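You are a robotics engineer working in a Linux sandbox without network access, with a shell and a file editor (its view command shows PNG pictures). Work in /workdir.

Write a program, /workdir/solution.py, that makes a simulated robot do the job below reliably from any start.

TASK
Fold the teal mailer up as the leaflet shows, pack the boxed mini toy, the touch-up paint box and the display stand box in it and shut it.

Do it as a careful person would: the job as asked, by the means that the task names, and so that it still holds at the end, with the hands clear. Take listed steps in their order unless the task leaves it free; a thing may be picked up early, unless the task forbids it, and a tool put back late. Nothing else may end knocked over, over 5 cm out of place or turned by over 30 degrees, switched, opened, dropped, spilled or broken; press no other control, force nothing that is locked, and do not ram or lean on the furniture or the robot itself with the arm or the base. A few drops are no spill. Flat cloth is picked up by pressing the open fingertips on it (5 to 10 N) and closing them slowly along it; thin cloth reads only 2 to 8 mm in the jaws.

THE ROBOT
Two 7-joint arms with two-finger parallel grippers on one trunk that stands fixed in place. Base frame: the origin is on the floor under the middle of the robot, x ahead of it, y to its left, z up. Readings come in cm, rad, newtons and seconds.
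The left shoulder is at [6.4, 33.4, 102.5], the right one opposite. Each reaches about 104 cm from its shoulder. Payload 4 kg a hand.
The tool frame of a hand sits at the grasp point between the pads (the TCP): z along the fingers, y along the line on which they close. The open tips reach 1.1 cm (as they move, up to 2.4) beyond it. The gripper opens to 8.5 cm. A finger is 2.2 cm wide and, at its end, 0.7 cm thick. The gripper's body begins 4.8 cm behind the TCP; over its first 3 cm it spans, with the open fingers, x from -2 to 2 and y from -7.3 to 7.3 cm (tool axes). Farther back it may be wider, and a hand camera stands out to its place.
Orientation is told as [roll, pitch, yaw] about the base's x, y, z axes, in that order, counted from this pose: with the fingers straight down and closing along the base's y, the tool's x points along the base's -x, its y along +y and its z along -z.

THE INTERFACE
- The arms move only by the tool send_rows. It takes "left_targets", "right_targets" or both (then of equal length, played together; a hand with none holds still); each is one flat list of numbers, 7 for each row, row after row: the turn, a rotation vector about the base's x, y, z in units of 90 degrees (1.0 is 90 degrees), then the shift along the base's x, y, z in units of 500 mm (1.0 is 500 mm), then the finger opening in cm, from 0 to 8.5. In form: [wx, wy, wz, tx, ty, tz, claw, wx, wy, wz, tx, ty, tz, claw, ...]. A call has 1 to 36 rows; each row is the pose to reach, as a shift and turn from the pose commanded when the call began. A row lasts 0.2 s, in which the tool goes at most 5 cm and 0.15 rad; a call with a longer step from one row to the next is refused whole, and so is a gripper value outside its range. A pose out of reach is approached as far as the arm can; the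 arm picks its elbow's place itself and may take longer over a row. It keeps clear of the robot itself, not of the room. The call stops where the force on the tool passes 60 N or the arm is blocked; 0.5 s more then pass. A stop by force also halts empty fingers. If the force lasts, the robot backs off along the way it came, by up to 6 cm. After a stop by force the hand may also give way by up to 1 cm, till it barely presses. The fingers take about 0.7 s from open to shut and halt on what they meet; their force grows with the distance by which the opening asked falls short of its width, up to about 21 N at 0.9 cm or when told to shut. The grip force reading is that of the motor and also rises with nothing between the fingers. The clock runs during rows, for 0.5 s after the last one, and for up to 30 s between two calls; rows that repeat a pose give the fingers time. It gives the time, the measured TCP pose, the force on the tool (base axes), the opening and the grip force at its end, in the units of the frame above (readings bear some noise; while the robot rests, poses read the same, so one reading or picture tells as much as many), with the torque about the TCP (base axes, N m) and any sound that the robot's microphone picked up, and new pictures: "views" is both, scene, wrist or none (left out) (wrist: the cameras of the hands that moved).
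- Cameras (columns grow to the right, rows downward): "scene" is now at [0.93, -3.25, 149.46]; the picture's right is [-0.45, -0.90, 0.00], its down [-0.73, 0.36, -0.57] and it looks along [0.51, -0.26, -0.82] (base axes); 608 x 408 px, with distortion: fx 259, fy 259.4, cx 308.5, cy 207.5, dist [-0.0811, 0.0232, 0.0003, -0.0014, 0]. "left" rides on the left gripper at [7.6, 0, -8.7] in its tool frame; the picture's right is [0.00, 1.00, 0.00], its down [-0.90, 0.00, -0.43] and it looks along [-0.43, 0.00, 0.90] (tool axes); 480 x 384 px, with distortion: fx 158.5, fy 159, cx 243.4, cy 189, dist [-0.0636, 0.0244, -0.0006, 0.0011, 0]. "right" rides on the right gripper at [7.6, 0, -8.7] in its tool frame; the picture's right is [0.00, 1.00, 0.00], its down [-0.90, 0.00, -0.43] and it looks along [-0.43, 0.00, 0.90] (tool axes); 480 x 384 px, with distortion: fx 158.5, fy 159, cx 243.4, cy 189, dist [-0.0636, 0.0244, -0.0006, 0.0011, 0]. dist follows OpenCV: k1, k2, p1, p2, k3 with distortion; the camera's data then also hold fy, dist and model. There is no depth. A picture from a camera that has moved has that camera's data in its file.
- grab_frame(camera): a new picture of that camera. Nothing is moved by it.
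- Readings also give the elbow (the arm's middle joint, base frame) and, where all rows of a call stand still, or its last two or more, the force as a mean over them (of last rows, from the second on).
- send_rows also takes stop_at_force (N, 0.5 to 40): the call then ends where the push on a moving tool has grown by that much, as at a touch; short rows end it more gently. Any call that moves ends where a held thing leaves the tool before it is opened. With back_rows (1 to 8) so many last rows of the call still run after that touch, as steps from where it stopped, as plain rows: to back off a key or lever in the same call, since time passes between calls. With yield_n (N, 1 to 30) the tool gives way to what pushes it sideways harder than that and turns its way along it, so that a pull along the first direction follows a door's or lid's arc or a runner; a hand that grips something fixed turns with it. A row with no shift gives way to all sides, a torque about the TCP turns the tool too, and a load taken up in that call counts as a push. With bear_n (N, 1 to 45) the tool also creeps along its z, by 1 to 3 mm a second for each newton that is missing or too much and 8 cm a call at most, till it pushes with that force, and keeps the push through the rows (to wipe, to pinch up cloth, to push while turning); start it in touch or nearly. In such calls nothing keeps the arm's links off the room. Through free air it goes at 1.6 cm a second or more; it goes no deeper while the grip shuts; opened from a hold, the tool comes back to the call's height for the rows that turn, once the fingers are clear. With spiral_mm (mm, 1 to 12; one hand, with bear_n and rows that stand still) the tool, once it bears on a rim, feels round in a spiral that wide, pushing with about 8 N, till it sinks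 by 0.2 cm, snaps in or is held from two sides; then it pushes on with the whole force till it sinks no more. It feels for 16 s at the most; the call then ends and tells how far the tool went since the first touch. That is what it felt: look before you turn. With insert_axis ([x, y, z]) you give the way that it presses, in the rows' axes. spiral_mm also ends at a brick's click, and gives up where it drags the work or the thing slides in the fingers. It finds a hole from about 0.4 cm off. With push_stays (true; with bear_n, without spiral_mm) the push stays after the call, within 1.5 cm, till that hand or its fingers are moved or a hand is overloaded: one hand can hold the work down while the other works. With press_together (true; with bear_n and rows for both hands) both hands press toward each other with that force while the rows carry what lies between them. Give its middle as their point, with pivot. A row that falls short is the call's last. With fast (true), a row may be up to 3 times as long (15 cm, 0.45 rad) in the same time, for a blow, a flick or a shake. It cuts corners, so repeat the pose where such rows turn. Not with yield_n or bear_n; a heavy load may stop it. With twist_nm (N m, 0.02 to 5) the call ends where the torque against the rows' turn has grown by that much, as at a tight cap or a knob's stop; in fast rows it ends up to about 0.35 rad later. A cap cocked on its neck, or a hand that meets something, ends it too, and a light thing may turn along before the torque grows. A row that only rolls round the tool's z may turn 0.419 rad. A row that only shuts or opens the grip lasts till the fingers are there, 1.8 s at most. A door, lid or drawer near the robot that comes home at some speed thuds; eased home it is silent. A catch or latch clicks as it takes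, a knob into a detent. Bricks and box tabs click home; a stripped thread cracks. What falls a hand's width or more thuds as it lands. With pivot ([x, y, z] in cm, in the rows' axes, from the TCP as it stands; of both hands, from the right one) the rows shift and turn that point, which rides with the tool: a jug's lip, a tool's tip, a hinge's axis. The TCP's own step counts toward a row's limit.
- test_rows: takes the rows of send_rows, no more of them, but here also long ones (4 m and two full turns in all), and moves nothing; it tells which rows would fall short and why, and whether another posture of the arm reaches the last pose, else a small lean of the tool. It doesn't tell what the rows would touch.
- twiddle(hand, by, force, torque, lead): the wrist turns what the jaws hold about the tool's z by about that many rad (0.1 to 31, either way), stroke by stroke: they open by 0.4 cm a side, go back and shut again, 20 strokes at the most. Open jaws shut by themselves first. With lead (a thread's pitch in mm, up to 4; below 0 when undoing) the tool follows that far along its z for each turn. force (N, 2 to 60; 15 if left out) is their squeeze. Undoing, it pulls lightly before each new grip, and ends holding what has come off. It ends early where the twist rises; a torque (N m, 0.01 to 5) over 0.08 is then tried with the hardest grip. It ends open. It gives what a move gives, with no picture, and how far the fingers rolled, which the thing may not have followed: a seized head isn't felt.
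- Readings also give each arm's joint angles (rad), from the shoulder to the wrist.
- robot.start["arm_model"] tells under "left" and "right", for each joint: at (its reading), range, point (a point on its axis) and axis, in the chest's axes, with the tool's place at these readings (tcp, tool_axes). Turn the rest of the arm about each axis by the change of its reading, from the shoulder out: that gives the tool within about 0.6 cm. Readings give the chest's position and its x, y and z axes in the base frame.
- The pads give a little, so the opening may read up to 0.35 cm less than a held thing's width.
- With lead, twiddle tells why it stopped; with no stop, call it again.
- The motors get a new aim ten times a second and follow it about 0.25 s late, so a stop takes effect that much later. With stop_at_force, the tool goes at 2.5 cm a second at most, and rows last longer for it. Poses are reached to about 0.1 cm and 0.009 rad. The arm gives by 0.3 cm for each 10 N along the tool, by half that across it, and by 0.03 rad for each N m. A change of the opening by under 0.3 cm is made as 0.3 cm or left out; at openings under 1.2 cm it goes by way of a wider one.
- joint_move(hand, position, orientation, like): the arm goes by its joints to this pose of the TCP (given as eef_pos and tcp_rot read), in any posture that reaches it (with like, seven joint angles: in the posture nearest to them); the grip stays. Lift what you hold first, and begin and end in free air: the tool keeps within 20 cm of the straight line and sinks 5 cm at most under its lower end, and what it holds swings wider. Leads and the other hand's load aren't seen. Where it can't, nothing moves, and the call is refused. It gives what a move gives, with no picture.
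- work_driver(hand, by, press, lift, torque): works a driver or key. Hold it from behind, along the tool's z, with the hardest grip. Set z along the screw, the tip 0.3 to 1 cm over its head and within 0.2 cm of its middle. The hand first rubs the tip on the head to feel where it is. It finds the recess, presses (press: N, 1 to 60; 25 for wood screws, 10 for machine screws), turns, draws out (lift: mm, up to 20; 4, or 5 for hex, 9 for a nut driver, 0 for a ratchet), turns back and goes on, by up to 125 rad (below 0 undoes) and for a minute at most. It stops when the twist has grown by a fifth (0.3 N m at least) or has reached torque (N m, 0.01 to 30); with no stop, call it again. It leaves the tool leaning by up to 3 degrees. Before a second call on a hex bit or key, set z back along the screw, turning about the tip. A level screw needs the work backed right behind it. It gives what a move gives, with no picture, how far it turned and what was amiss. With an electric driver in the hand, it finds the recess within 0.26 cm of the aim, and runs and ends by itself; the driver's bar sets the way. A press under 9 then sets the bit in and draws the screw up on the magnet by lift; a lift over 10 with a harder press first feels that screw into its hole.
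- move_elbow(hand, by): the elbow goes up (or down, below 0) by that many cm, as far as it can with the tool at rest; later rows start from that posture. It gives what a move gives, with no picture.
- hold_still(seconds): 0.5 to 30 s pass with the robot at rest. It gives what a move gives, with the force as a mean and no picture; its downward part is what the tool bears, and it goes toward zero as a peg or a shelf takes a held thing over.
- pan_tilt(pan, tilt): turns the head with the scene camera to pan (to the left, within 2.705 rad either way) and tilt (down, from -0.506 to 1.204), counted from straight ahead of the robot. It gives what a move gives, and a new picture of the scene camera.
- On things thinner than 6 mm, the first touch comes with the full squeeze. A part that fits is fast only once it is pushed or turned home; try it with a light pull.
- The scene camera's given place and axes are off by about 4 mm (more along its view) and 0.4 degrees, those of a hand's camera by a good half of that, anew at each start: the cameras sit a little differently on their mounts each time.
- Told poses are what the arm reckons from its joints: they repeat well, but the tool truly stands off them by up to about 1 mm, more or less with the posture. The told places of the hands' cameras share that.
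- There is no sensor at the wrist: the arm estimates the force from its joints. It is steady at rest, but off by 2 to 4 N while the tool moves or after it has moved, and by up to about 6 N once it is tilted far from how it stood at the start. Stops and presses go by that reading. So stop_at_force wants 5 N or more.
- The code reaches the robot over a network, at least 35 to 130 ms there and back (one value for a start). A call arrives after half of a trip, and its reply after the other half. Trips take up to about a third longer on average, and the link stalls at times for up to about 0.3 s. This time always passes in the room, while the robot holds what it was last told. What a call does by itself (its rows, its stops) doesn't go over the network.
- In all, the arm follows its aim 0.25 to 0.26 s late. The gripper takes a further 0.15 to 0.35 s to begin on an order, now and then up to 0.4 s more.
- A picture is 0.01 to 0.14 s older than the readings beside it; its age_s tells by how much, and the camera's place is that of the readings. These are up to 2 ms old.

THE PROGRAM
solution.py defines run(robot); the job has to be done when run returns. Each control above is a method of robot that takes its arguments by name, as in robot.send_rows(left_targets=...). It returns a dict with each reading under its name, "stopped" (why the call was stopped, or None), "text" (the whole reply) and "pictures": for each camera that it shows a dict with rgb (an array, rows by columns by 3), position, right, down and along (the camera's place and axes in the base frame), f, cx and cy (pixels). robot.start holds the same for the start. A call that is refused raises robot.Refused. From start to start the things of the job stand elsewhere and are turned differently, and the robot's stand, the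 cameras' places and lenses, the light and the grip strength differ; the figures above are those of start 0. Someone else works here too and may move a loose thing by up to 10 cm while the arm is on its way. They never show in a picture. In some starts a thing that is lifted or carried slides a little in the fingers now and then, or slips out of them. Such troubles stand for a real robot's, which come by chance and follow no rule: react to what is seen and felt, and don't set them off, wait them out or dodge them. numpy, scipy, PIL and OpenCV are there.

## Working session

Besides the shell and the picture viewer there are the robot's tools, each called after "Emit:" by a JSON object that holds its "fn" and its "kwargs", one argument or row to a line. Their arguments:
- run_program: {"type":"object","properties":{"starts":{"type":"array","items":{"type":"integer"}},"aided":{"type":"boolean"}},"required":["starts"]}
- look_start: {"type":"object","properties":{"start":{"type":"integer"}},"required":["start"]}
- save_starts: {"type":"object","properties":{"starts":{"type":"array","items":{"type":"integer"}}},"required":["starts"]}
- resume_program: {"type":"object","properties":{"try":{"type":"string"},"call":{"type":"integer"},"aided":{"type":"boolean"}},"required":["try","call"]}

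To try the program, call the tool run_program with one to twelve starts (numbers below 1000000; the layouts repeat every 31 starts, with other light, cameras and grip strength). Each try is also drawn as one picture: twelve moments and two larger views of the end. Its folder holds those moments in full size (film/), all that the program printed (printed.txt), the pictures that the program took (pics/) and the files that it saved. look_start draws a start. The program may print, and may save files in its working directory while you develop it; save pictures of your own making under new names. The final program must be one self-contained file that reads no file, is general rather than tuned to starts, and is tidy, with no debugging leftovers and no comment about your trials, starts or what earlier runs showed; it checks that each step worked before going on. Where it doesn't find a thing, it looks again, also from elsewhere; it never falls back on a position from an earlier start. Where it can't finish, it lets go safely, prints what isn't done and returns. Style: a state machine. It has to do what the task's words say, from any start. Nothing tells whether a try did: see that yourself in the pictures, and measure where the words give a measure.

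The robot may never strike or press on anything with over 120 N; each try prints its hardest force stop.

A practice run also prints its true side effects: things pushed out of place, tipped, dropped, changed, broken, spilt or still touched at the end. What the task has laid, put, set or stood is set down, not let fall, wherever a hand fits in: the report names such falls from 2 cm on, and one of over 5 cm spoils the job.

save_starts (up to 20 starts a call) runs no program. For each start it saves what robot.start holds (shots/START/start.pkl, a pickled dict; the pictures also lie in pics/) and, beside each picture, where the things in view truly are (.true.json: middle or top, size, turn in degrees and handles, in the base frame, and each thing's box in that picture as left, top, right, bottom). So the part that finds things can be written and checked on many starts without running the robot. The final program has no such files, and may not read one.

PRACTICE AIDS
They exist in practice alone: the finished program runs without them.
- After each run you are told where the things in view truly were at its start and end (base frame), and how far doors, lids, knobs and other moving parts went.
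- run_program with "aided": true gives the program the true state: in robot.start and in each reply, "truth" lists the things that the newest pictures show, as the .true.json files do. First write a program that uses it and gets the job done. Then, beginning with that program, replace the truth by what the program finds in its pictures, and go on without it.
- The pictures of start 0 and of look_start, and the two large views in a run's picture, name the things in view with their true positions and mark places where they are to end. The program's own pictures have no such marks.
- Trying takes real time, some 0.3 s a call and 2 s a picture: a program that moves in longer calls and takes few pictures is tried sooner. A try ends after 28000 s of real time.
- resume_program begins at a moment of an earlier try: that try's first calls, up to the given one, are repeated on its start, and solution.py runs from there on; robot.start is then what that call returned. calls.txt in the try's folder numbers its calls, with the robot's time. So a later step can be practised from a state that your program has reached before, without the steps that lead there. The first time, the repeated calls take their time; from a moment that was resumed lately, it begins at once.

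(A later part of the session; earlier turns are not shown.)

```bash
cd /workdir && cat src/b_vision.py; cat x2.py; cat dev_tail.py; cat res.py; cat build.sh; cat ed.py
```

```text
# ---------------------------------------------------------------- seeing

def swell(mask, radius):
    return cv2.dilate(mask.astype(np.uint8), np.ones((2 * radius + 1,) * 2, np.uint8)) > 0


def blobs(mask):
    """The connected parts of a mask, largest first."""
    _, labels, stats, _ = cv2.connectedComponentsWithStats(mask.astype(np.uint8))
    return [labels == i + 1 for i in np.argsort(-stats[1:, cv2.CC_STAT_AREA])[:12]]


class View:
    """A picture freed of distortion, with its camera and the part of it that the robot may hide."""

    def __init__(self, picture, robot_boxes, camera='scene', mount=np.zeros(6)):
        self.K = vec((picture['f'], 0, picture['cx']), (0, picture.get('fy', picture['f']), picture['cy']), (0, 0, 1))
        self.camera, self.told = camera, (vec(picture['position']), vec(picture['right'], picture['down'], picture['along']))
        self.remount(mount)
        rgb = cv2.undistort(np.ascontiguousarray(picture['rgb'], np.uint8), self.K, vec(picture.get('dist', [0] * 5)))
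        self.rgb = cv2.GaussianBlur(rgb.astype(np.float32), (0, 0), 0.6)
        self.hue, self.saturation, self.value = cv2.split(cv2.cvtColor(self.rgb / 255, cv2.COLOR_RGB2HSV))
        self.hidden = self.region(robot_boxes) | swell(self.value < 0.17, 1)

    def remount(self, mount):
        """Puts the camera off its told place by a shift and a turn, both in its own axes."""
        position, axes = self.told
        self.position, self.axes = position + mount[:3] @ axes, Rotation.from_rotvec(np.radians(mount[3:])).as_matrix() @ axes

    def project(self, points):
        local = (points - self.position) @ self.axes.T
        local[..., 2] = np.maximum(local[..., 2], 0.5)
        return (local @ self.K.T)[..., :2] / local[..., 2:]

    def lift(self, mask, height=0.0):
        """Where the pixels of a mask lie, if they show something at this height over the table."""
        rays = np.c_[columns, rows, np.ones(len(rows))] @ np.linalg.inv(self.K).T @ self.axes
        rays = rays[rays[:, 2] < -0.1]
        return self.position + rays * ((TABLE_Z + height - self.position[2]) / rays[:, 2:])

    def region(self, solids):
        """The pixels that these convex solids, given by their corners, cover."""
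        mask = np.zeros(self.value.shape, np.uint8)
        for corners in solids:
            if ((corners - self.position) @ self.axes[2]).min() > 1.5:
                cv2.fillConvexPoly(mask, cv2.convexHull(np.round(self.project(corners)).astype(np.int32)), 1)
        return mask > 0

    def teal(self):
        red, green, blue = cv2.split(self.rgb)
        return (green - red > 0.14 * (green + red) + 2) & (blue > red)

    def wood(self):
        return (self.hue > 22) & (self.hue < 44) & (self.saturation > 0.44) & (self.value > 0.4) & ~self.hidden

    def mailer_weights(self, leaflet=None):
        """For each pixel, from 1 (shows the mailer) through 0 (can't tell) to -1 (doesn't)."""
        teal = self.teal()
        shade = self.rgb[..., 1] - self.rgb[..., 0]
        high, low = (f(shade, np.ones((5, 5), np.uint8)) for f in (cv2.dilate, cv2.erode))
        ramp = np.clip((2 * shade - high - low) / (high - low + 1) * 1.5, -1, 1)
        weights = np.where(swell(teal, 1) & swell(~teal, 2), ramp, 2.0 * teal - 1)
        weights[self.hidden & (weights < 0)] = 0
        if leaflet is not None:
            weights[self.region([leaflet]) & (weights > 0)] *= 0.25
        return weights.astype(np.float32)

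    def item_colour(self, name):
        """The pixels of an item's colour, which is judged against the wood of the table."""
        wood = self.wood()
        hue, saturation = (np.median(c[wood]) if wood.sum() > 200 else usual
                           for c, usual in ((self.hue, 32), (self.saturation, 0.57)))
        if name == 'touch-up paint box':
            return (self.hue > 250) & (self.hue < 335) & (self.saturation > 0.2) & (self.value > 0.15)
        if name == 'display stand box':
            return (self.hue > hue + 6.5) & (self.hue < 66) & (self.saturation > saturation - 0.12) & (self.value > 0.3)
        redder = (self.saturation - saturation) / 0.2 + np.minimum((hue - self.hue) / 6, 1)
        return (self.hue > 8) & (self.hue < hue - 1) & (redder > 0.95) & (self.value > 0.3)


class Match:
    """Scores outlines in space by how well they cover what a view shows of a thing."""

    def __init__(self, view, weights, around, zoom):
        self.view, self.zoom = view, zoom
        pixels, size = view.project(around), vec(weights.shape[::-1])
        self.corner = np.clip(pixels.min(axis=0) - 4, 0, size - 2).astype(int)
        end = np.clip(pixels.max(axis=0) + 4, self.corner + 2, size).astype(int)
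        crop = weights[self.corner[1]:end[1], self.corner[0]:end[0]]
        self.weights = cv2.resize(crop, None, fx=zoom, fy=zoom, interpolation=cv2.INTER_LINEAR)

    def draw(self, outlines):
        mask = np.zeros(self.weights.shape, np.uint8)
        pixels = (self.view.project(np.vstack(outlines)) - self.corner + 0.5) * self.zoom - 0.5
        pixels = np.round(np.clip(pixels, -5000, 5000) * 16).astype(np.int32)
        for part in np.split(pixels, np.cumsum([len(o) for o in outlines])[:-1]):
            cv2.fillConvexPoly(mask, cv2.convexHull(part), 1, cv2.LINE_8, 4)
        return mask

    def score(self, outlines):
        mask = self.draw(outlines)
        return cv2.mean(self.weights, mask)[0] * cv2.countNonZero(mask) / self.zoom ** 2

    def agreement(self, outlines):
        """Shared area over joint area of the outlines and the thing seen, and how much of them is in sight."""
        mask, seen = self.draw(outlines) > 0, self.weights > 0.1
        shared = (mask & seen).sum()
        wrong = (mask & (self.weights < -0.3)).sum() + (~mask & (self.weights > 0.3)).sum()
        return shared / max(1, shared + wrong), (mask & (np.abs(self.weights) > 0.1)).sum() / max(1, mask.sum())


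def climb(score, start, steps, rounds=(1, 0.25)):
    """The values near the given ones that score best."""
    best, steps = vec(start), vec(steps)
    for size in rounds:
        simplex = np.vstack([np.zeros(len(best)), np.eye(len(best))]) * size
        best = best + steps * minimize(lambda x: -score(best + steps * x), simplex[0], method='Nelder-Mead',
                                       options=dict(initial_simplex=simplex, xatol=0.03, fatol=0.5,
                                                    maxfev=70 * len(best))).x
    return best


def mailer_outlines(frame, angles):
    return [frame.to_base(outline) for outline in fold(angles).values()]


def mailer_matches(views, frame, angles, leaflet, room, zoom):
    points = np.vstack(list(fold(angles).values()))
    around = frame.to_base(box_corners(points.min(axis=0) - (room, room, 0), points.max(axis=0) + room))
    return [Match(view, view.mailer_weights(leaflet), around, zoom) for view in views]


def fit_mailer(matches, frame, angles, creases=(), fixed=False):
    """Refines the mailer's place, unless it is fixed, and the angles of the named creases."""
    def state(values):
        place = frame if fixed else Frame(*values[len(creases):])
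        return place, {**angles, **dict(zip(creases, values))}

    def score(values):
        outlines = mailer_outlines(*state(values))
        return sum(m.score(outlines) for m in matches) - 0.5 * np.sum(((values - start) / steps) ** 2)

    start = vec([angles.get(c, 0) for c in creases] + [frame.x, frame.y, frame.yaw] * (not fixed))
    steps = vec([6] * len(creases) + [0.8, 0.8, 3] * (not fixed))
    return state(climb(score, start, steps))


def search_mailer(view, frames, angles, leaflet):
    """The best of many places for the mailer, refined."""
    matches = mailer_matches([view], frames[0], angles, leaflet, 35, 1)
    shape = list(fold(angles).values())
    ranked = sorted(frames, key=lambda f: -matches[0].score([f.to_base(o) for o in shape]))
    fits = [fit_mailer(matches, frame, angles)[0] for frame in ranked[:3]]
    return max(fits, key=lambda f: matches[0].score(mailer_outlines(f, angles)))


def find_blank(view):
    """The flat blank's place, wherever it is in the view, or None."""
    parts = blobs(view.teal())
    if not parts or parts[0].sum() < 1500:
        return None
    x, y, _ = view.lift(parts[0]).mean(axis=0)
    frames = [Frame(x + dx, y + dy, yaw).moved(0, -4.5)
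              for yaw in range(-180, 180, 10) for dx, dy in product((0, -4, 4), repeat=2)]
    frame = search_mailer(view, frames, {}, None)
    match = Match(view, np.minimum(view.mailer_weights(), 1.0 * swell(parts[0], 2)).astype(np.float32),
                  np.vstack(mailer_outlines(frame, {})), 1)
    fit, in_sight = match.agreement(mailer_outlines(frame, {}))
    return frame if fit > 0.8 and in_sight > 0.4 else None


def blank_rim():
    """Points along the outer edge of the flat blank, and the outward direction at each."""
    outlines, rim = [outline[:, :2].astype(np.float32) for outline in fold({}).values()], []
    for outline in outlines:
        for a, b in zip(outline, np.roll(outline, -1, axis=0)):
            outward = vec(b[1] - a[1], a[0] - b[0]) / length(b - a)
            outward *= np.sign(outward @ (a - outline.mean(axis=0)))
            rim += [((*point, 0), (*outward, 0)) for point in np.linspace(a, b, int(length(b - a) / 0.7) + 2)[1:-1]
                    if max(cv2.pointPolygonTest(o, (point + outward).tolist(), True) for o in outlines) < -0.8]
    return vec(rim).transpose(1, 0, 2)


def trace_rim(view, frame, points, outward):
    """The rim's points that a view shows, the pixels where it shows them and the outward direction there."""
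    facing = ((frame.from_base(view.position) - points) * outward).sum(axis=1) > 0
    points = points + np.outer(~facing, (0, 0, 2 * HALF_CARD))
    pixels, beyond, along = (view.project(frame.to_base(points + 0.2 * way)) for way in (0, outward, outward @ rz(90)))
    across = (along - pixels)[:, ::-1] * (1, -1) / length(along - pixels)[:, None]
    across *= np.sign((across * (beyond - pixels)).sum(axis=1))[:, None]
    line = (pixels[:, None] + np.linspace(-4, 4, 17)[:, None] * across[:, None]).astype(np.float32)
    shade, teal, hidden = (cv2.remap(layer.astype(np.float32), line, None, cv2.INTER_LINEAR, borderValue=1) for layer in (
        view.rgb[..., 1] - view.rgb[..., 0], view.teal(), view.hidden | (view.value == 0)))
    good = (teal[:, :2].min(axis=1) == 1) & (teal[:, -2:].max(axis=1) == 0) & (hidden.max(axis=1) == 0)
    inner, outer = shade[good, :2].mean(axis=1, keepdims=True), shade[good, -2:].mean(axis=1, keepdims=True)
    offset = np.clip((shade[good] - outer) / (inner - outer), 0, 1).sum(axis=1, keepdims=True) / 2 - 4.25
    return points[good], pixels[good] + offset * across[good], across[good]


def tune_cameras(views, frame):
    """How each camera really sits on its mount, and where the flat blank is, from all views of it together."""
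    rim, doubt = blank_rim(), np.outer((1, 0.6, 0.6), (0.4, 0.4, 0.7, 0.4, 0.4, 0.4))

    def settle(values):
        mounts = dict(zip(CAMERAS, values[4:].reshape(3, 6) * doubt))
        for view in views:
            view.remount(mounts[view.camera])
        return mounts, frame.moved(*values[:3])

    def errors(values):
        place = settle(values)[1]
        return np.concatenate([values[3:]] + [
            np.tanh(((view.project(place.to_base(points)) - pixels) * across).sum(axis=1) + 0.3 * values[3])
            for view, (points, pixels, across) in zip(views, traces)])
    found = np.zeros(22)
    for _ in range(4):
        traces = [trace_rim(view, settle(found)[1], *rim) for view in views]
        found = least_squares(errors, found, max_nfev=8).x
    return settle(found)


class Table:
    """The wooden table and the leaflet on it, in a frame at its front left corner."""

    THICKNESS = 2.5
    LEAFLET_WIDTH, LEAFLET_DEPTH, LEAFLET_HEIGHT, LEAFLET_LEAN = 42, 15.5, 28.5, 17

    def __init__(self, view, blank):
        near = swell(view.region(mailer_outlines(blank, {})), 4)
        wood = cv2.morphologyEx(view.wood().astype(np.uint8), cv2.MORPH_OPEN, np.ones((3, 3), np.uint8))
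        parts = [part for part in blobs(wood) if (part & near).any()]
        if not parts:
            raise Trouble('the table is not in sight')
        points = view.lift(np.any(parts, axis=0))
        points = points[length(points - blank.origin) < 65]
        self.frame = Frame(0, 0, self.heading(points, blank.yaw))
        local, eye = self.frame.from_base(points), self.frame.from_base(view.position)
        low, high = np.percentile(local, (0.1, 99.9), axis=0)
        low += np.maximum(low - eye, 0) * self.THICKNESS / eye[2]
        high -= np.maximum(eye - high, 0) * self.THICKNESS / eye[2]
        self.frame = self.frame.moved(*low[:2])
        self.width, self.depth = (high - low)[:2]
        self.find_leaflet(view)

    @staticmethod
    def heading(points, near):
        """The heading for which the most of the table's outline runs along the front and the sides."""
        hull = cv2.convexHull(points[:, :2].astype(np.float32))[:, 0]
        rim = np.vstack([np.linspace(a, b, int(length(b - a) * 2) + 1) for a, b in zip(hull, np.roll(hull, -1, 0))])

        def support(yaw):
            x, y = (rim @ rz(yaw)[:2, :2]).T
            return np.exp(-np.min([x - x.min(), x.max() - x, y - y.min(), y.max() - y], axis=0)).sum()
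        return max(near + np.arange(-45, 45, 0.5), key=support)

    def find_leaflet(self, view):
        """The leaflet is a board that leans back; it shows white where the table would show wood."""
        def board(x, foot, height):
            return self.frame.to_base([(x + end * self.LEAFLET_WIDTH / 2, foot + along * sin(self.LEAFLET_LEAN),
                                        along * cos(self.LEAFLET_LEAN)) for end in SIDES for along in (0, height)])

        def score(values):
            return match.score([board(*values, self.LEAFLET_HEIGHT)]) - 2 * abs(values[0] - self.width / 2) - 2 * values[1]
        wood = view.wood()
        white = (view.saturation < 0.33) & (view.value > 0.8 * np.median(view.value[wood])) & ~view.hidden
        top = self.frame.to_base(box_corners((0, 0, 0), (self.width, self.depth, 0)))
        match = Match(view, ((1.0 * white - wood) * view.region([top])).astype(np.float32), top, 2)
        start = max(product(self.width / 2 + np.arange(-6, 7, 2), self.depth * np.arange(0.6, 0.9, 0.02)), key=score)
        self.leaflet_x, self.leaflet_foot = climb(score, start, (1, 1))
        self.leaflet = board(self.leaflet_x, self.leaflet_foot - 1, self.LEAFLET_HEIGHT + 2)

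    def inside(self, points):
        """How far points lie inside the table's free top."""
        x, y, _ = np.moveaxis(self.frame.from_base(points), -1, 0)
        return np.min([x, self.width - x, y, self.leaflet_foot + 8 - y], axis=0)

    def gap(self, points):
        """How far points are from the leaflet and from the wall behind the table."""
        x, y, z = np.moveaxis(self.frame.from_base(points) - (self.leaflet_x, self.leaflet_foot, 0), -1, 0)
        outside = np.stack([np.abs(x) - self.LEAFLET_WIDTH / 2, z * sin(self.LEAFLET_LEAN) - y * cos(self.LEAFLET_LEAN),
                            z - self.LEAFLET_HEIGHT], axis=-1)
        return np.minimum(box_distance(outside, -100, 0), self.LEAFLET_DEPTH - y) - 0.7


Found = namedtuple('Found', 'frame size quality in_sight')


def find_item(view, name, allowed, floor=0.0):
    """Where an item lies in a view, among the places that pass the test 'allowed'; or None.
    Print and glare may cut its colour into several patches, so patches that lie close are taken together."""
    colour = view.item_colour(name)
    mask = cv2.morphologyEx(colour.astype(np.uint8), cv2.MORPH_CLOSE, np.ones((3, 3), np.uint8)) > 0
    width, depth, height = ITEMS[name]
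    patches = [(blob, view.lift(blob, floor + height / 2)) for blob in blobs(mask)]
    patches = [(blob, points.mean(axis=0)) for blob, points in patches if len(points) > 19 and allowed(points.mean(axis=0))]
    results = []
    for first, middle in patches:
        blob = np.any([b for b, m in patches if length(m - middle) < 0.55 * depth and b.sum() > 0.12 * first.sum()], axis=0)
        x, y, _ = view.lift(blob, floor + height / 2).mean(axis=0)
        solid = np.zeros(blob.shape, np.uint8)
        cv2.fillConvexPoly(solid, cv2.convexHull(cv2.findNonZero(blob.astype(np.uint8))), 1)
        weights = cv2.GaussianBlur(np.where(view.hidden, solid, 2.0 * solid - 1).astype(np.float32), (0, 0), 0.7)
        match = Match(view, weights, Frame(x, y, 0).to_base(box_corners((-8, -8, 0), (8, 8, 6))), 3)
        for size, doubt in (((width, depth, height), 1), ((height, depth, width), 0.85)):
            corners = item_corners(size) + (0, 0, floor)

            def outline(values):
                blur = np.clip(values[3], -0.15, 0.35) * np.sign(corners - corners.mean(axis=0))
                return [Frame(*values[:3]).to_base(corners + blur)]

            def score(values):
                return match.score(outline(values))
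            best = climb(score, max(((x, y, yaw, 0.1) for yaw in range(0, 180, 10)), key=score), (0.6, 0.6, 10, 0.15))
            fit, in_sight = match.agreement(outline(best))
            results.append(Found(Frame(*best[:3]), size, fit * doubt, in_sight))
    best = max(results, key=lambda found: found.quality * found.in_sight, default=None)
    return best if best and best.quality > 0.55 else None
def lock(job, s):
    K = [(k, s) for k in SHUT_SIDE]; c = job.hands.clicks
    T = lambda tag: tr(job, job.robot, tag, K, s)
    T('rolled')
    P = lambda dz=0, rock=0: raised(on_side_wall(s, 0, rock), dz)
    job.go(s, [P()]); T('pinch')
    for _ in range(5):
        if job.hands.read(s, 'gripper_width') > 1.2:
            job.hands.wait(2.5); T('wait')
    for tag, poses in (('down.5', [P(-.5)]), ('down1', [P(-1)]), ('rock+8', [P(-1, 8)]), ('rock-8', [P(-1, -8)]), ('rock0', [P(-1)]), ('rock16', [P(0, 16)]), ('rock0', [P(0)])):
        if job.hands.clicks > c: break
        job.go(s, poses, .4); T(tag)
    job.hands.grip(s, 3); T('open')
    return job.hands.clicks > c
Job.lock = lock


# ================================================================ DEVELOPMENT ONLY
import base64, pickle, time, traceback
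RESUME = None
STOP_AT = None
#HOOK
LOG = open('log.txt', 'w')
def log(*a):
    print(*a, file=LOG, flush=True)
def f1(v, n=1):
    return '[' + ' '.join(f'{x:.{n}f}' for x in np.ravel(v)) + ']'
TRUE = {'front': 'front wall', 'back': 'back wall', 'lid': 'lid', 'flap': 'lid flap'}
for _s in SIDES:
    for _a, _b in (('front ear', 'front ear'), ('back ear', 'back ear'), ('outer', 'outer wall'), ('top', 'wall top'), ('inner', 'inner wall'), ('wing', 'lid wing')):
        TRUE[_a, _s] = HAND[_s] + ' ' + _b
def short(k):
    return k if isinstance(k, str) else ''.join(w[0] for w in k[0].split()) + 'RL'[k[1] < 0]
JOINTS = []
class Spy:
    def __init__(s, robot, n):
        s._r, s.start, s.Refused, s.n, s.truth, s.job, s.t = robot, robot.start, robot.Refused, n, {}, None, 0
        s.see(robot.start)
    def see(s, r):
        s.t = r.get('time_s', s.t)
        for t in r.get('truth') or []:
            s.truth[t['name']] = dict(t, n=s.n)
    def __getattr__(s, name):
        f = getattr(s._r, name)
        def call(**k):
            who = '>'.join(x.name for x in traceback.extract_stack()[:-1] if x.name not in ('run', '<module>', 'wrapped', 'go', 'move') and x.filename == traceback.extract_stack()[-1].filename)
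            try:
                r = f(**k)
            except s.Refused as e:
                log('   REFUSED', who, e); raise
            s.n += 1; s.see(r)
            if name != 'grab_frame':
                o = f'  {s.n} {who}'
                for h in HAND.values():
                    if h + '_targets' in k or name != 'send_rows':
                        R = tool_axes(r[h + '_tcp_rot']); w = r[h + '_gripper_width']; p = vec(r[h + '_eef_pos']) + R[:, 2] * tip_length(w)
                        fr = s.job.frame if s.job and s.job.frame else Frame(0, 0, 0)
                        o += f" {h[0]}{len(k.get(h + '_targets', [])) // 7} p{f1(fr.from_base(p))} F{f1(vec(r[h + '_contact_force']) @ fr.R, 0)} w{w:.2f}"
                        q = vec(r[h + '_joint angles'])
                        JOINTS.append((s.n, h, q))
                        if (np.abs(q) > (2.9, 2.1, 2.9, 2.45, 2.9, 1.95, 2.9)).any(): o += ' Q' + f1(q)
                log(o, *([r['stopped']] if r['stopped'] else []), *[l for l in r['text'].splitlines() if l.startswith('heard')])
            return r
        return call
def report(job, spy):
    if not job.frame: return ''
    o = f'M({job.frame.x:.1f} {job.frame.y:.1f} {job.frame.yaw:.0f})'
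    m = spy.truth.get('teal mailer')
    if m and m['n'] > spy.n - 6:
        o += f" err{f1((vec(job.frame.x, job.frame.y, 0) - (*m['centre'][:2], 0)) @ job.frame.R[:, :2])} {wrap(job.frame.yaw - m['yaw']):.1f}" + (f" tilt{m['tilt']}" if m['tilt'] else '')
    o += ' fit%.2f' % getattr(job, 'fit', 0)
    for k, name in TRUE.items():
        t = spy.truth.get('teal mailer ' + name) or (spy.truth.get('teal mailer tuck flap') if k == 'flap' else None)
        est = job.angles.get(k, 0); tr = t['now'] if t and t['n'] > spy.n - 6 else None
        if k in job.loose or (tr is not None and abs(tr - est) > 9):
            o += f' {short(k)}={est:.0f}' + (f'/{tr:.0f}' if tr is not None else '')
    for k, it in job.items.items():
        t = spy.truth.get(k)
        if t and t['n'] > spy.n - 6 and job.state in ('survey', 'clear the way', 'pack'):
            o += f" {k.split()[-2]}{f1(it.frame.origin[:2] - t['centre'][:2])}{wrap(2 * (it.frame.yaw - t['yaw'])) / 2:.0f}"
    for k in job.packed:
        t = spy.truth.get(k)
        if t and m and job.state in ('pack', 'lid place'):
            o += f" {k.split()[-2]}@{f1(Frame(*m['centre'][:2], m['yaw']).from_base(t['centre']))}{wrap(2 * (t['yaw'] - m['yaw'])) / 2:.0f}"
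    return o
def freeze(x):
    if isinstance(x, Frame): return ('#F', x.x, x.y, x.yaw)
    if isinstance(x, Table): return ('#T', freeze(x.__dict__))
    if isinstance(x, Pose): return ('#P', [freeze(v) for v in x])
    if isinstance(x, Found): return ('#I', [freeze(v) for v in x])
    if isinstance(x, Counter): return ('#C', dict(x))
    if isinstance(x, dict): return {k: freeze(v) for k, v in x.items()}
    if isinstance(x, list): return [freeze(v) for v in x]
    if isinstance(x, tuple): return tuple(freeze(v) for v in x)
    return x
def thaw(x):
    if isinstance(x, tuple) and x and isinstance(x[0], str) and x[0].startswith('#'):
        if x[0] == '#F': return Frame(*x[1:])
        if x[0] == '#C': return Counter(x[1])
        if x[0] == '#T':
            t = Table.__new__(Table); t.__dict__ = thaw(x[1]); return t
        return {'#P': Pose, '#I': Found}[x[0]](*thaw(x[1]))
    if isinstance(x, dict): return {k: thaw(v) for k, v in x.items()}
    if isinstance(x, list): return [thaw(v) for v in x]
    if isinstance(x, tuple): return tuple(thaw(v) for v in x)
    return x
def tr(job, spy, tag='', keys=(), s=None):
    n = spy.n; get = lambda k: spy.truth.get('teal mailer ' + TRUE[k]) or spy.truth.get('teal mailer tuck flap' * (k == 'flap')) or {'n': -1}
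    for c in CAMERAS:
        spy.grab_frame(camera=c)
        if all(get(k)['n'] > n for k in keys): break
    g = lambda k: get(k)['now'] if get(k)['n'] > n else np.nan
    m = spy.truth['teal mailer']; fr = Frame(*m['centre'][:2], m['yaw'])
    o = f'{tag:8s} {spy.n} d{f1(job.frame.from_base(fr.origin)[:2])}{wrap(fr.yaw - job.frame.yaw):.1f} ' + ' '.join(f'{short(k)}={g(k):.1f}' for k in keys)
    if m['tilt']: o += f" tilt{m['tilt']}"
    if s:
        a = np.cumsum([g((k, s)) for k in SHUT_SIDE]); tip = vec(9.3, .125) + sum(l * vec(cos(x), sin(x)) for l, x in zip((6.35, .65, 6.22), a))
        h = job.hands; o += f" tip{f1(tip, 2)} F{f1(h.force(s) @ job.frame.R, 0)} w{h.read(s, 'gripper_width'):.2f} clicks{h.clicks}"
    print(o); log(o)
class Halt(BaseException): pass
def run(robot):
    memory = pickle.loads(base64.b64decode(RESUME)) if RESUME else None
    spy = Spy(robot, memory['n'] if memory else 0)
    if memory: spy.start = memory['start']
    job = spy.job = Job(spy); first = {k: v for k, v in spy.start.items() if k not in ('pictures', 'truth')}; saved = {}; t0 = time.time()
    if memory:
        job.__dict__.update(thaw(memory['job'])); job.tries[job.state] -= 1
        job.hands.sent, job.hands.readings, job.hands.clicks = thaw(memory['sent']), memory['readings'], memory['clicks']
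        job.planner = Planner(job.hands.arms, job.table)
    if 'experiment' in globals():
        spy.n = AT_CALL; job.hands.readings = dict(robot.start)
        job.hands.sent = {s: job.hands.measured(s, (lambda w: 0 if w < 1.1 else min(w, 8.5))(job.hands.read(s, 'gripper_width'))) for s in SIDES}
        try: experiment(job, spy)
        except Exception: print(traceback.format_exc()[-700:])
        if not globals().get('GO_ON'): return
    trail = []
    def wrapper(name, f):
        def wrapped():
            saved[spy.n] = saved.get(spy.n) or dict(n=spy.n, start=first, sent=freeze(job.hands.sent), clicks=job.hands.clicks,
                readings={k: v for k, v in job.hands.readings.items() if k not in ('pictures', 'truth')},
                job=freeze({k: v for k, v in job.__dict__.items() if k not in ('robot', 'hands', 'states', 'planner')}))
            pickle.dump(saved, open('ckpt.pkl', 'wb'))
            if name == STOP_AT: raise Halt
            n = spy.n
            try:
                return f()
            except Exception as e:
                log('!!', name, spy.n, repr(e)); raise
            finally:
                if spy.n > n:
                    log(f'== {name} {n}-{spy.n} t{spy.t:.0f}', report(job, spy)); trail.append(f'{name[:6]}{n}')
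        return wrapped
    job.states = {k: wrapper(k, f) for k, f in job.states.items()}
    try:
        job.run()
    except Halt:
        pass
    except Exception:
        print(traceback.format_exc()[-700:]); log(traceback.format_exc())
    pickle.dump(JOINTS, open('joints.pkl', 'wb'))
    log('real %.0f s' % (time.time() - t0))
# python3 res.py RUN CALL [STOP_STATE|x:FILE] : builds solution.py for resume;  python3 res.py - [STOP] plain dev build
import sys,glob,pickle,base64,os
os.system('sh build.sh');s=open('solution.py').read();h=''
if sys.argv[1]!='-':
    d=(glob.glob(f'runs/{sys.argv[1]}')+glob.glob(f'runs/{sys.argv[1]}_*'))[0];c=pickle.load(open(glob.glob(d+'/**/ckpt.pkl',recursive=True)[0],'rb'));n=int(sys.argv[2]);m=c[max(k for k in c if k<=n)]
    h=f"RESUME={base64.b64encode(pickle.dumps(m))!r}\nAT_CALL={n}\n";print(d,m['n'],m['job']['state']);rest=sys.argv[3:]
else: rest=sys.argv[2:]
for a in rest:
    h+=open(a[2:]).read()+'\n' if a.startswith('x:') else f'STOP_AT={a!r}\n'
open('solution.py','w').write(s.replace('#HOOK',h))
cat src/[a-f]_*.py > final.py
cat final.py dev_tail.py > solution.py
def sub(f,a,b,n=1):
    f=f if '/' in f or f.endswith('.py') else {'a':'src/a_geom.py','b':'src/b_vision.py','c':'src/c_moves.py','d':'src/d_plan.py','e':'src/e_hands.py','f':'src/f_job.py'}[f]
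    s=open(f).read();assert a in s,(f,a);open(f,'w').write(s.replace(a,b,n))
def redo(f,head,new):
    """replace the def/class whose first line starts with head (with indentation) by new text"""
    f={'a':'src/a_geom.py','b':'src/b_vision.py','c':'src/c_moves.py','d':'src/d_plan.py','e':'src/e_hands.py','f':'src/f_job.py'}.get(f,f)
    L=open(f).read().split('\n');I=[i for i,l in enumerate(L) if l.startswith(head)];assert len(I)==1,(head,I)
    i=I[0];ind=len(head)-len(head.lstrip());j=i+1
    while j<len(L) and (not L[j].strip() or len(L[j])-len(L[j].lstrip())>ind): j+=1
    while not L[j-1].strip(): j-=1
    if not new.strip():
        while j<len(L) and not L[j].strip(): j+=1
    L[i:j]=new.strip('\n').split('\n') if new.strip() else [];open(f,'w').write('\n'.join(L))
```

```bash
cd /workdir; cat lg.py; ls runs | tail -20
```

```text
# python3 lg.py RUN [from to]  : state summary, or calls in range
import sys,glob,re
for r in sys.argv[1].split(','):
    d=(glob.glob(f'runs/{r}')+glob.glob(f'runs/{r}_*'))[0];L=open(d+'/log.txt').read().splitlines();print('#',d)
    if len(sys.argv)==2:
        for l in L:
            if not l.startswith('  ') or 'stopped' in l or 'REFUSED' in l or l.startswith('  File'): print(l[:200])
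    else:
        a,b=int(sys.argv[2]),int(sys.argv[3]);n=0
        for l in L:
            m=re.match(r'  (\d+) ',l)
            if m: n=int(m[1])
            if a<=n<=b and ('stand_by' not in l or 'stopped' in l or len(sys.argv)>4): print(re.sub(r'^(  \d+ )\w+>?',r'\1',l).replace('approach>travel','go')[:190])
028_start21
029_start21
030_start21
031_start21
032_start21
033_start21
034_start21
035_start21
036_start21
037_start0
037_start2
037_start21
038_start21
039_start0
039_start2
039_start21
040_start0
040_start21
041_start21
042_start21
```

```bash
cd /workdir && cat runs/042_start21/printed.txt | cut -c1-150; python3 lg.py 042_start21; python3 lg.py 041_start21 | cut -c1-160 | head -60
```

```text
rolled   165 d[-0.4 -0.2]0.2 oL=89.1 tL=97.3 iL=64.0 tip[6.67 0.54] F[4 -1 3] w2.45 clicks0
pinch    167 d[-0.4 -0.2]0.2 oL=89.1 tL=96.7 iL=64.8 tip[6.69 0.54] F[4 -2 3] w2.45 clicks0
wait     169 d[-0.4 -0.2]0.2 oL=89.1 tL=95.0 iL=67.1 tip[6.75 0.54] F[4 -2 3] w2.41 clicks0
wait     171 d[-0.4 -0.2]0.2 oL=89.0 tL=88.8 iL=75.7 tip[6.99 0.54] F[3 -2 3] w2.21 clicks0
wait     173 d[-0.4 -0.2]0.2 oL=89.0 tL=87.2 iL=78.1 tip[7.08 0.53] F[2 -2 4] w2.18 clicks0
wait     175 d[-0.3 -0.1]0.2 oL=89.1 tL=79.9 iL=88.8 tip[7.45 0.52] F[1 -3 4] w1.87 clicks0
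wait     177 d[-0.3 -0.1]0.2 oL=89.1 tL=78.9 iL=90.3 tip[7.50 0.52] F[1 -3 4] w1.84 clicks0
down.5   179 d[-0.3 -0.1]0.2 oL=89.1 tL=78.3 iL=91.3 tip[7.55 0.52] F[-0 -5 15] w1.80 clicks0
down1    181 d[-0.3 -0.1]0.2 oL=89.1 tL=78.0 iL=91.7 tip[7.56 0.52] F[-2 -8 25] w1.80 clicks0
rock+8   183 d[-0.3 -0.1]0.2 oL=89.1 tL=77.1 iL=93.1 tip[7.61 0.52] F[-2 -5 22] w1.77 clicks0
rock-8   185 d[-0.0 -0.1]0.2 oL=90.4 tL=70.4 iL=109.6 tip[8.69 0.47] F[-5 -2 14] w1.39 clicks0
rock0    187 d[-0.0 -0.1]0.2 oL=90.0 tL=72.1 iL=108.0 tip[8.69 0.45] F[-1 1 14] w0.95 clicks0
rock16   189 d[-0.5 -0.2]0.2 oL=89.9 tL=70.3 iL=109.7 tilt2 tip[8.69 0.48] F[4 3 -3] w1.87 clicks0
rock0    191 d[-0.2 -0.1]0.2 oL=90.0 tL=77.4 iL=102.9 tip[8.70 0.40] F[-5 1 -2] w0.92 clicks0
open     193 d[-0.2 -0.1]0.2 oL=89.7 tL=77.6 iL=101.6 tip[8.58 0.40] F[-1 -1 1] w3.03 clicks0
rolled   224 d[-0.2 -0.1]-0.1 oL=89.7 tL=78.4 iL=100.8 tip[8.58 0.39] F[1 1 -0] w1.50 clicks0
pinch    226 d[-0.1 0.0]-0.1 oL=90.0 tL=78.8 iL=101.5 tip[8.69 0.38] F[-1 -0 0] w0.95 clicks0
down.5   228 d[-0.0 -0.0]-0.1 oL=90.0 tL=78.9 iL=101.5 tip[8.71 0.38] F[-2 -3 10] w0.95 clicks0
down1    230 d[-0.0 -0.0]-0.1 oL=90.0 tL=79.1 iL=101.2 tip[8.69 0.38] F[-4 -7 23] w0.95 clicks0
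rock+8   232 d[-0.0 -0.0]-0.1 oL=89.7 tL=80.3 iL=100.0 tilt1 tip[8.69 0.37] F[2 -4 26] w1.36 clicks2
open     234 d[-0.2 -0.1]-0.1 oL=89.6 tL=80.5 iL=98.7 tip[8.57 0.37] F[1 -1 -0] w2.96 clicks2
rolled   253 d[0.1 -0.1]-0.2 oR=89.1 tR=97.7 iR=63.5 tip[6.66 0.54] F[-6 -2 5] w2.45 clicks2
pinch    255 d[0.1 -0.1]-0.2 oR=89.1 tR=97.2 iR=64.2 tip[6.68 0.54] F[-6 -2 5] w2.45 clicks2
wait     257 d[0.1 -0.1]-0.2 oR=89.1 tR=95.4 iR=66.6 tip[6.74 0.54] F[-5 -2 5] w2.41 clicks2
wait     259 d[0.1 -0.1]-0.2 oR=89.1 tR=93.7 iR=68.9 tip[6.80 0.54] F[-5 -2 5] w2.35 clicks2
wait     261 d[0.1 -0.1]-0.2 oR=89.0 tR=88.5 iR=76.2 tip[7.02 0.53] F[-5 -2 6] w2.18 clicks2
wait     263 d[0.1 -0.1]-0.2 oR=89.0 tR=84.4 iR=82.1 tip[7.21 0.53] F[-3 -2 6] w2.04 clicks2
wait     265 d[0.1 -0.1]-0.2 oR=89.0 tR=83.1 iR=84.1 tip[7.28 0.52] F[-3 -2 6] w2.01 clicks2
down.5   267 d[0.1 -0.1]-0.2 oR=89.0 tR=82.5 iR=84.9 tip[7.31 0.52] F[-3 -6 15] w1.97 clicks2
down1    269 d[0.1 -0.1]-0.2 oR=89.0 tR=82.1 iR=85.6 tip[7.34 0.52] F[-2 -9 24] w1.97 clicks2
rock+8   271 d[0.1 -0.0]-0.2 oR=89.1 tR=78.1 iR=91.5 tip[7.55 0.52] F[-1 -8 23] w1.80 clicks2
rock-8   273 d[-0.2 -0.1]-0.2 oR=90.4 tR=70.5 iR=109.6 tip[8.70 0.47] F[4 -1 13] w1.39 clicks2
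rock0    275 d[-0.2 -0.1]-0.2 oR=89.9 tR=71.8 iR=108.3 tip[8.69 0.46] F[1 -2 10] w0.92 clicks2
rock16   277 d[0.1 -0.2]-0.2 oR=89.9 tR=69.9 iR=110.1 tilt2 tip[8.69 0.48] F[-5 1 -2] w1.87 clicks2
rock0    279 d[-0.1 -0.1]-0.2 oR=89.7 tR=78.7 iR=101.6 tip[8.70 0.39] F[1 0 -2] w0.92 clicks2
open     281 d[-0.2 -0.1]-0.2 oR=89.7 tR=78.6 iR=100.6 tip[8.58 0.39] F[0 -1 0] w3.03 clicks2
rolled   300 d[-0.2 0.1]0.3 oR=89.7 tR=78.8 iR=100.4 tip[8.58 0.39] F[0 -1 0] w1.43 clicks2
pinch    302 d[-0.1 0.0]0.3 oR=89.7 tR=80.0 iR=100.4 tip[8.70 0.37] F[-1 -2 -0] w0.95 clicks2
down.5   304 d[-0.1 0.0]0.3 oR=89.7 tR=80.0 iR=100.3 tip[8.69 0.37] F[-1 -4 7] w0.95 clicks2
down1    306 d[-0.1 0.0]0.3 oR=89.7 tR=80.1 iR=100.2 tip[8.69 0.37] F[-0 -8 18] w0.95 clicks4
open     308 d[-0.2 0.1]0.3 oR=89.6 tR=80.7 iR=98.5 tip[8.57 0.37] F[2 -2 -1] w3.03 clicks4
# runs/042_start21
  150 side_walls>lift l2 p[-19.0 0.2 5.2] F[-3 -0 2] w5.44 stopped in row 2 (left hand): the held thing left the tool; the commanded pose is now the measured one
rolled   165 d[-0.4 -0.2]0.2 oL=89.1 tL=97.3 iL=64.0 tip[6.67 0.54] F[4 -1 3] w2.45 clicks0
pinch    167 d[-0.4 -0.2]0.2 oL=89.1 tL=96.7 iL=64.8 tip[6.69 0.54] F[4 -2 3] w2.45 clicks0
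wait     169 d[-0.4 -0.2]0.2 oL=89.1 tL=95.0 iL=67.1 tip[6.75 0.54] F[4 -2 3] w2.41 clicks0
wait     171 d[-0.4 -0.2]0.2 oL=89.0 tL=88.8 iL=75.7 tip[6.99 0.54] F[3 -2 3] w2.21 clicks0
wait     173 d[-0.4 -0.2]0.2 oL=89.0 tL=87.2 iL=78.1 tip[7.08 0.53] F[2 -2 4] w2.18 clicks0
wait     175 d[-0.3 -0.1]0.2 oL=89.1 tL=79.9 iL=88.8 tip[7.45 0.52] F[1 -3 4] w1.87 clicks0
wait     177 d[-0.3 -0.1]0.2 oL=89.1 tL=78.9 iL=90.3 tip[7.50 0.52] F[1 -3 4] w1.84 clicks0
down.5   179 d[-0.3 -0.1]0.2 oL=89.1 tL=78.3 iL=91.3 tip[7.55 0.52] F[-0 -5 15] w1.80 clicks0
down1    181 d[-0.3 -0.1]0.2 oL=89.1 tL=78.0 iL=91.7 tip[7.56 0.52] F[-2 -8 25] w1.80 clicks0
rock+8   183 d[-0.3 -0.1]0.2 oL=89.1 tL=77.1 iL=93.1 tip[7.61 0.52] F[-2 -5 22] w1.77 clicks0
rock-8   185 d[-0.0 -0.1]0.2 oL=90.4 tL=70.4 iL=109.6 tip[8.69 0.47] F[-5 -2 14] w1.39 clicks0
rock0    187 d[-0.0 -0.1]0.2 oL=90.0 tL=72.1 iL=108.0 tip[8.69 0.45] F[-1 1 14] w0.95 clicks0
rock16   189 d[-0.5 -0.2]0.2 oL=89.9 tL=70.3 iL=109.7 tilt2 tip[8.69 0.48] F[4 3 -3] w1.87 clicks0
rock0    191 d[-0.2 -0.1]0.2 oL=90.0 tL=77.4 iL=102.9 tip[8.70 0.40] F[-5 1 -2] w0.92 clicks0
open     193 d[-0.2 -0.1]0.2 oL=89.7 tL=77.6 iL=101.6 tip[8.58 0.40] F[-1 -1 1] w3.03 clicks0
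== side walls 141-200 t434 M(54.0 1.2 -77) err[0.1 0.1] 0.1 fit0.96 front=94/90 back=88/87 feR=100/86 beR=92/82 oL=91/90 tL=90/78 iL=90/102
  209 side_walls>lift l2 p[-19.1 0.3 5.0] F[0 1 -0] w4.49 stopped in row 2 (left hand): the held thing left the tool; the commanded pose is now the measured one
rolled   224 d[-0.2 -0.1]-0.1 oL=89.7 tL=78.4 iL=100.8 tip[8.58 0.39] F[1 1 -0] w1.50 clicks0
pinch    226 d[-0.1 0.0]-0.1 oL=90.0 tL=78.8 iL=101.5 tip[8.69 0.38] F[-1 -0 0] w0.95 clicks0
down.5   228 d[-0.0 -0.0]-0.1 oL=90.0 tL=78.9 iL=101.5 tip[8.71 0.38] F[-2 -3 10] w0.95 clicks0
down1    230 d[-0.0 -0.0]-0.1 oL=90.0 tL=79.1 iL=101.2 tip[8.69 0.38] F[-4 -7 23] w0.95 clicks0
rock+8   232 d[-0.0 -0.0]-0.1 oL=89.7 tL=80.3 iL=100.0 tilt1 tip[8.69 0.37] F[2 -4 26] w1.36 clicks2
open     234 d[-0.2 -0.1]-0.1 oL=89.6 tL=80.5 iL=98.7 tip[8.57 0.37] F[1 -1 -0] w2.96 clicks2
== side walls 200-241 t512 M(54.0 1.3 -77) err[0.2 0.1] 0.2 fit0.96 front=93/90 back=91/89 feR=100/85 beR=92/82 oL=90/90 tL=90/80
rolled   253 d[0.1 -0.1]-0.2 oR=89.1 tR=97.7 iR=63.5 tip[6.66 0.54] F[-6 -2 5] w2.45 clicks2
pinch    255 d[0.1 -0.1]-0.2 oR=89.1 tR=97.2 iR=64.2 tip[6.68 0.54] F[-6 -2 5] w2.45 clicks2
wait     257 d[0.1 -0.1]-0.2 oR=89.1 tR=95.4 iR=66.6 tip[6.74 0.54] F[-5 -2 5] w2.41 clicks2
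wait     259 d[0.1 -0.1]-0.2 oR=89.1 tR=93.7 iR=68.9 tip[6.80 0.54] F[-5 -2 5] w2.35 clicks2
wait     261 d[0.1 -0.1]-0.2 oR=89.0 tR=88.5 iR=76.2 tip[7.02 0.53] F[-5 -2 6] w2.18 clicks2
wait     263 d[0.1 -0.1]-0.2 oR=89.0 tR=84.4 iR=82.1 tip[7.21 0.53] F[-3 -2 6] w2.04 clicks2
wait     265 d[0.1 -0.1]-0.2 oR=89.0 tR=83.1 iR=84.1 tip[7.28 0.52] F[-3 -2 6] w2.01 clicks2
down.5   267 d[0.1 -0.1]-0.2 oR=89.0 tR=82.5 iR=84.9 tip[7.31 0.52] F[-3 -6 15] w1.97 clicks2
down1    269 d[0.1 -0.1]-0.2 oR=89.0 tR=82.1 iR=85.6 tip[7.34 0.52] F[-2 -9 24] w1.97 clicks2
rock+8   271 d[0.1 -0.0]-0.2 oR=89.1 tR=78.1 iR=91.5 tip[7.55 0.52] F[-1 -8 23] w1.80 clicks2
rock-8   273 d[-0.2 -0.1]-0.2 oR=90.4 tR=70.5 iR=109.6 tip[8.70 0.47] F[4 -1 13] w1.39 clicks2
rock0    275 d[-0.2 -0.1]-0.2 oR=89.9 tR=71.8 iR=108.3 tip[8.69 0.46] F[1 -2 10] w0.92 clicks2
rock16   277 d[0.1 -0.2]-0.2 oR=89.9 tR=69.9 iR=110.1 tilt2 tip[8.69 0.48] F[-5 1 -2] w1.87 clicks2
rock0    279 d[-0.1 -0.1]-0.2 oR=89.7 tR=78.7 iR=101.6 tip[8.70 0.39] F[1 0 -2] w0.92 clicks2
open     281 d[-0.2 -0.1]-0.2 oR=89.7 tR=78.6 iR=100.6 tip[8.58 0.39] F[0 -1 0] w3.03 clicks2
== side walls 241-288 t583 M(54.2 1.4 -76) err[0.1 0.2] 0.7 fit0.96 front=92/90 back=91/89 feR=100/90 oR=93/90 tR=90/79 iR=90/101 tL=90/80
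rolled   300 d[-0.2 0.1]0.3 oR=89.7 tR=78.8 iR=100.4 tip[8.58 0.39] F[0 -1 0] w1.43 clicks2
pinch    302 d[-0.1 0.0]0.3 oR=89.7 tR=80.0 iR=100.4 tip[8.70 0.37] F[-1 -2 -0] w0.95 clicks2
down.5   304 d[-0.1 0.0]0.3 oR=89.7 tR=80.0 iR=100.3 tip[8.69 0.37] F[-1 -4 7] w0.95 clicks2
down1    306 d[-0.1 0.0]0.3 oR=89.7 tR=80.1 iR=100.2 tip[8.69 0.37] F[-0 -8 18] w0.95 clicks4
open     308 d[-0.2 0.1]0.3 oR=89.6 tR=80.7 iR=98.5 tip[8.57 0.37] F[2 -2 -1] w3.03 clicks4
== side walls 288-315 t632 M(54.4 1.5 -75) err[0.1 0.1] 0.6 fit0.95 front=93/90 back=91/89 oR=93/90 tR=90/81 tL=90/80
real 567 s
# runs/041_start21
in       111 d[-0.0 0.0]-1.0 back=nan beR=-31.7
out3     115 d[-0.0 0.0]-1.0 back=nan beR=13.1
out5     119 d[-0.0 -0.1]-1.0 back=nan beR=53.8 tilt1
out6     123 d[-0.0 -0.1]-1.0 back=nan beR=82.3 tilt1
out7     125 d[-0.0 -0.1]-1.0 back=88.2 beR=108.2
out8     127 d[-0.0 -0.1]-1.0 back=86.5 beR=127.6
out9     129 d[-0.0 -0.1]-1.0 back=84.2 beR=142.1
held     131 d[-0.0 -0.1]-1.0 back=84.1 beR=141.8
back     135 d[-0.0 -0.1]-1.0 back=nan beR=82.6
nudge    140 d[-0.0 -0.1]-1.0 back=nan beR=82.6
nudge4   144 d[-0.0 -0.1]-1.0 back=nan beR=82.6
end      146 d[-0.0 -0.1]-1.0 back=92.2 beR=82.6
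```

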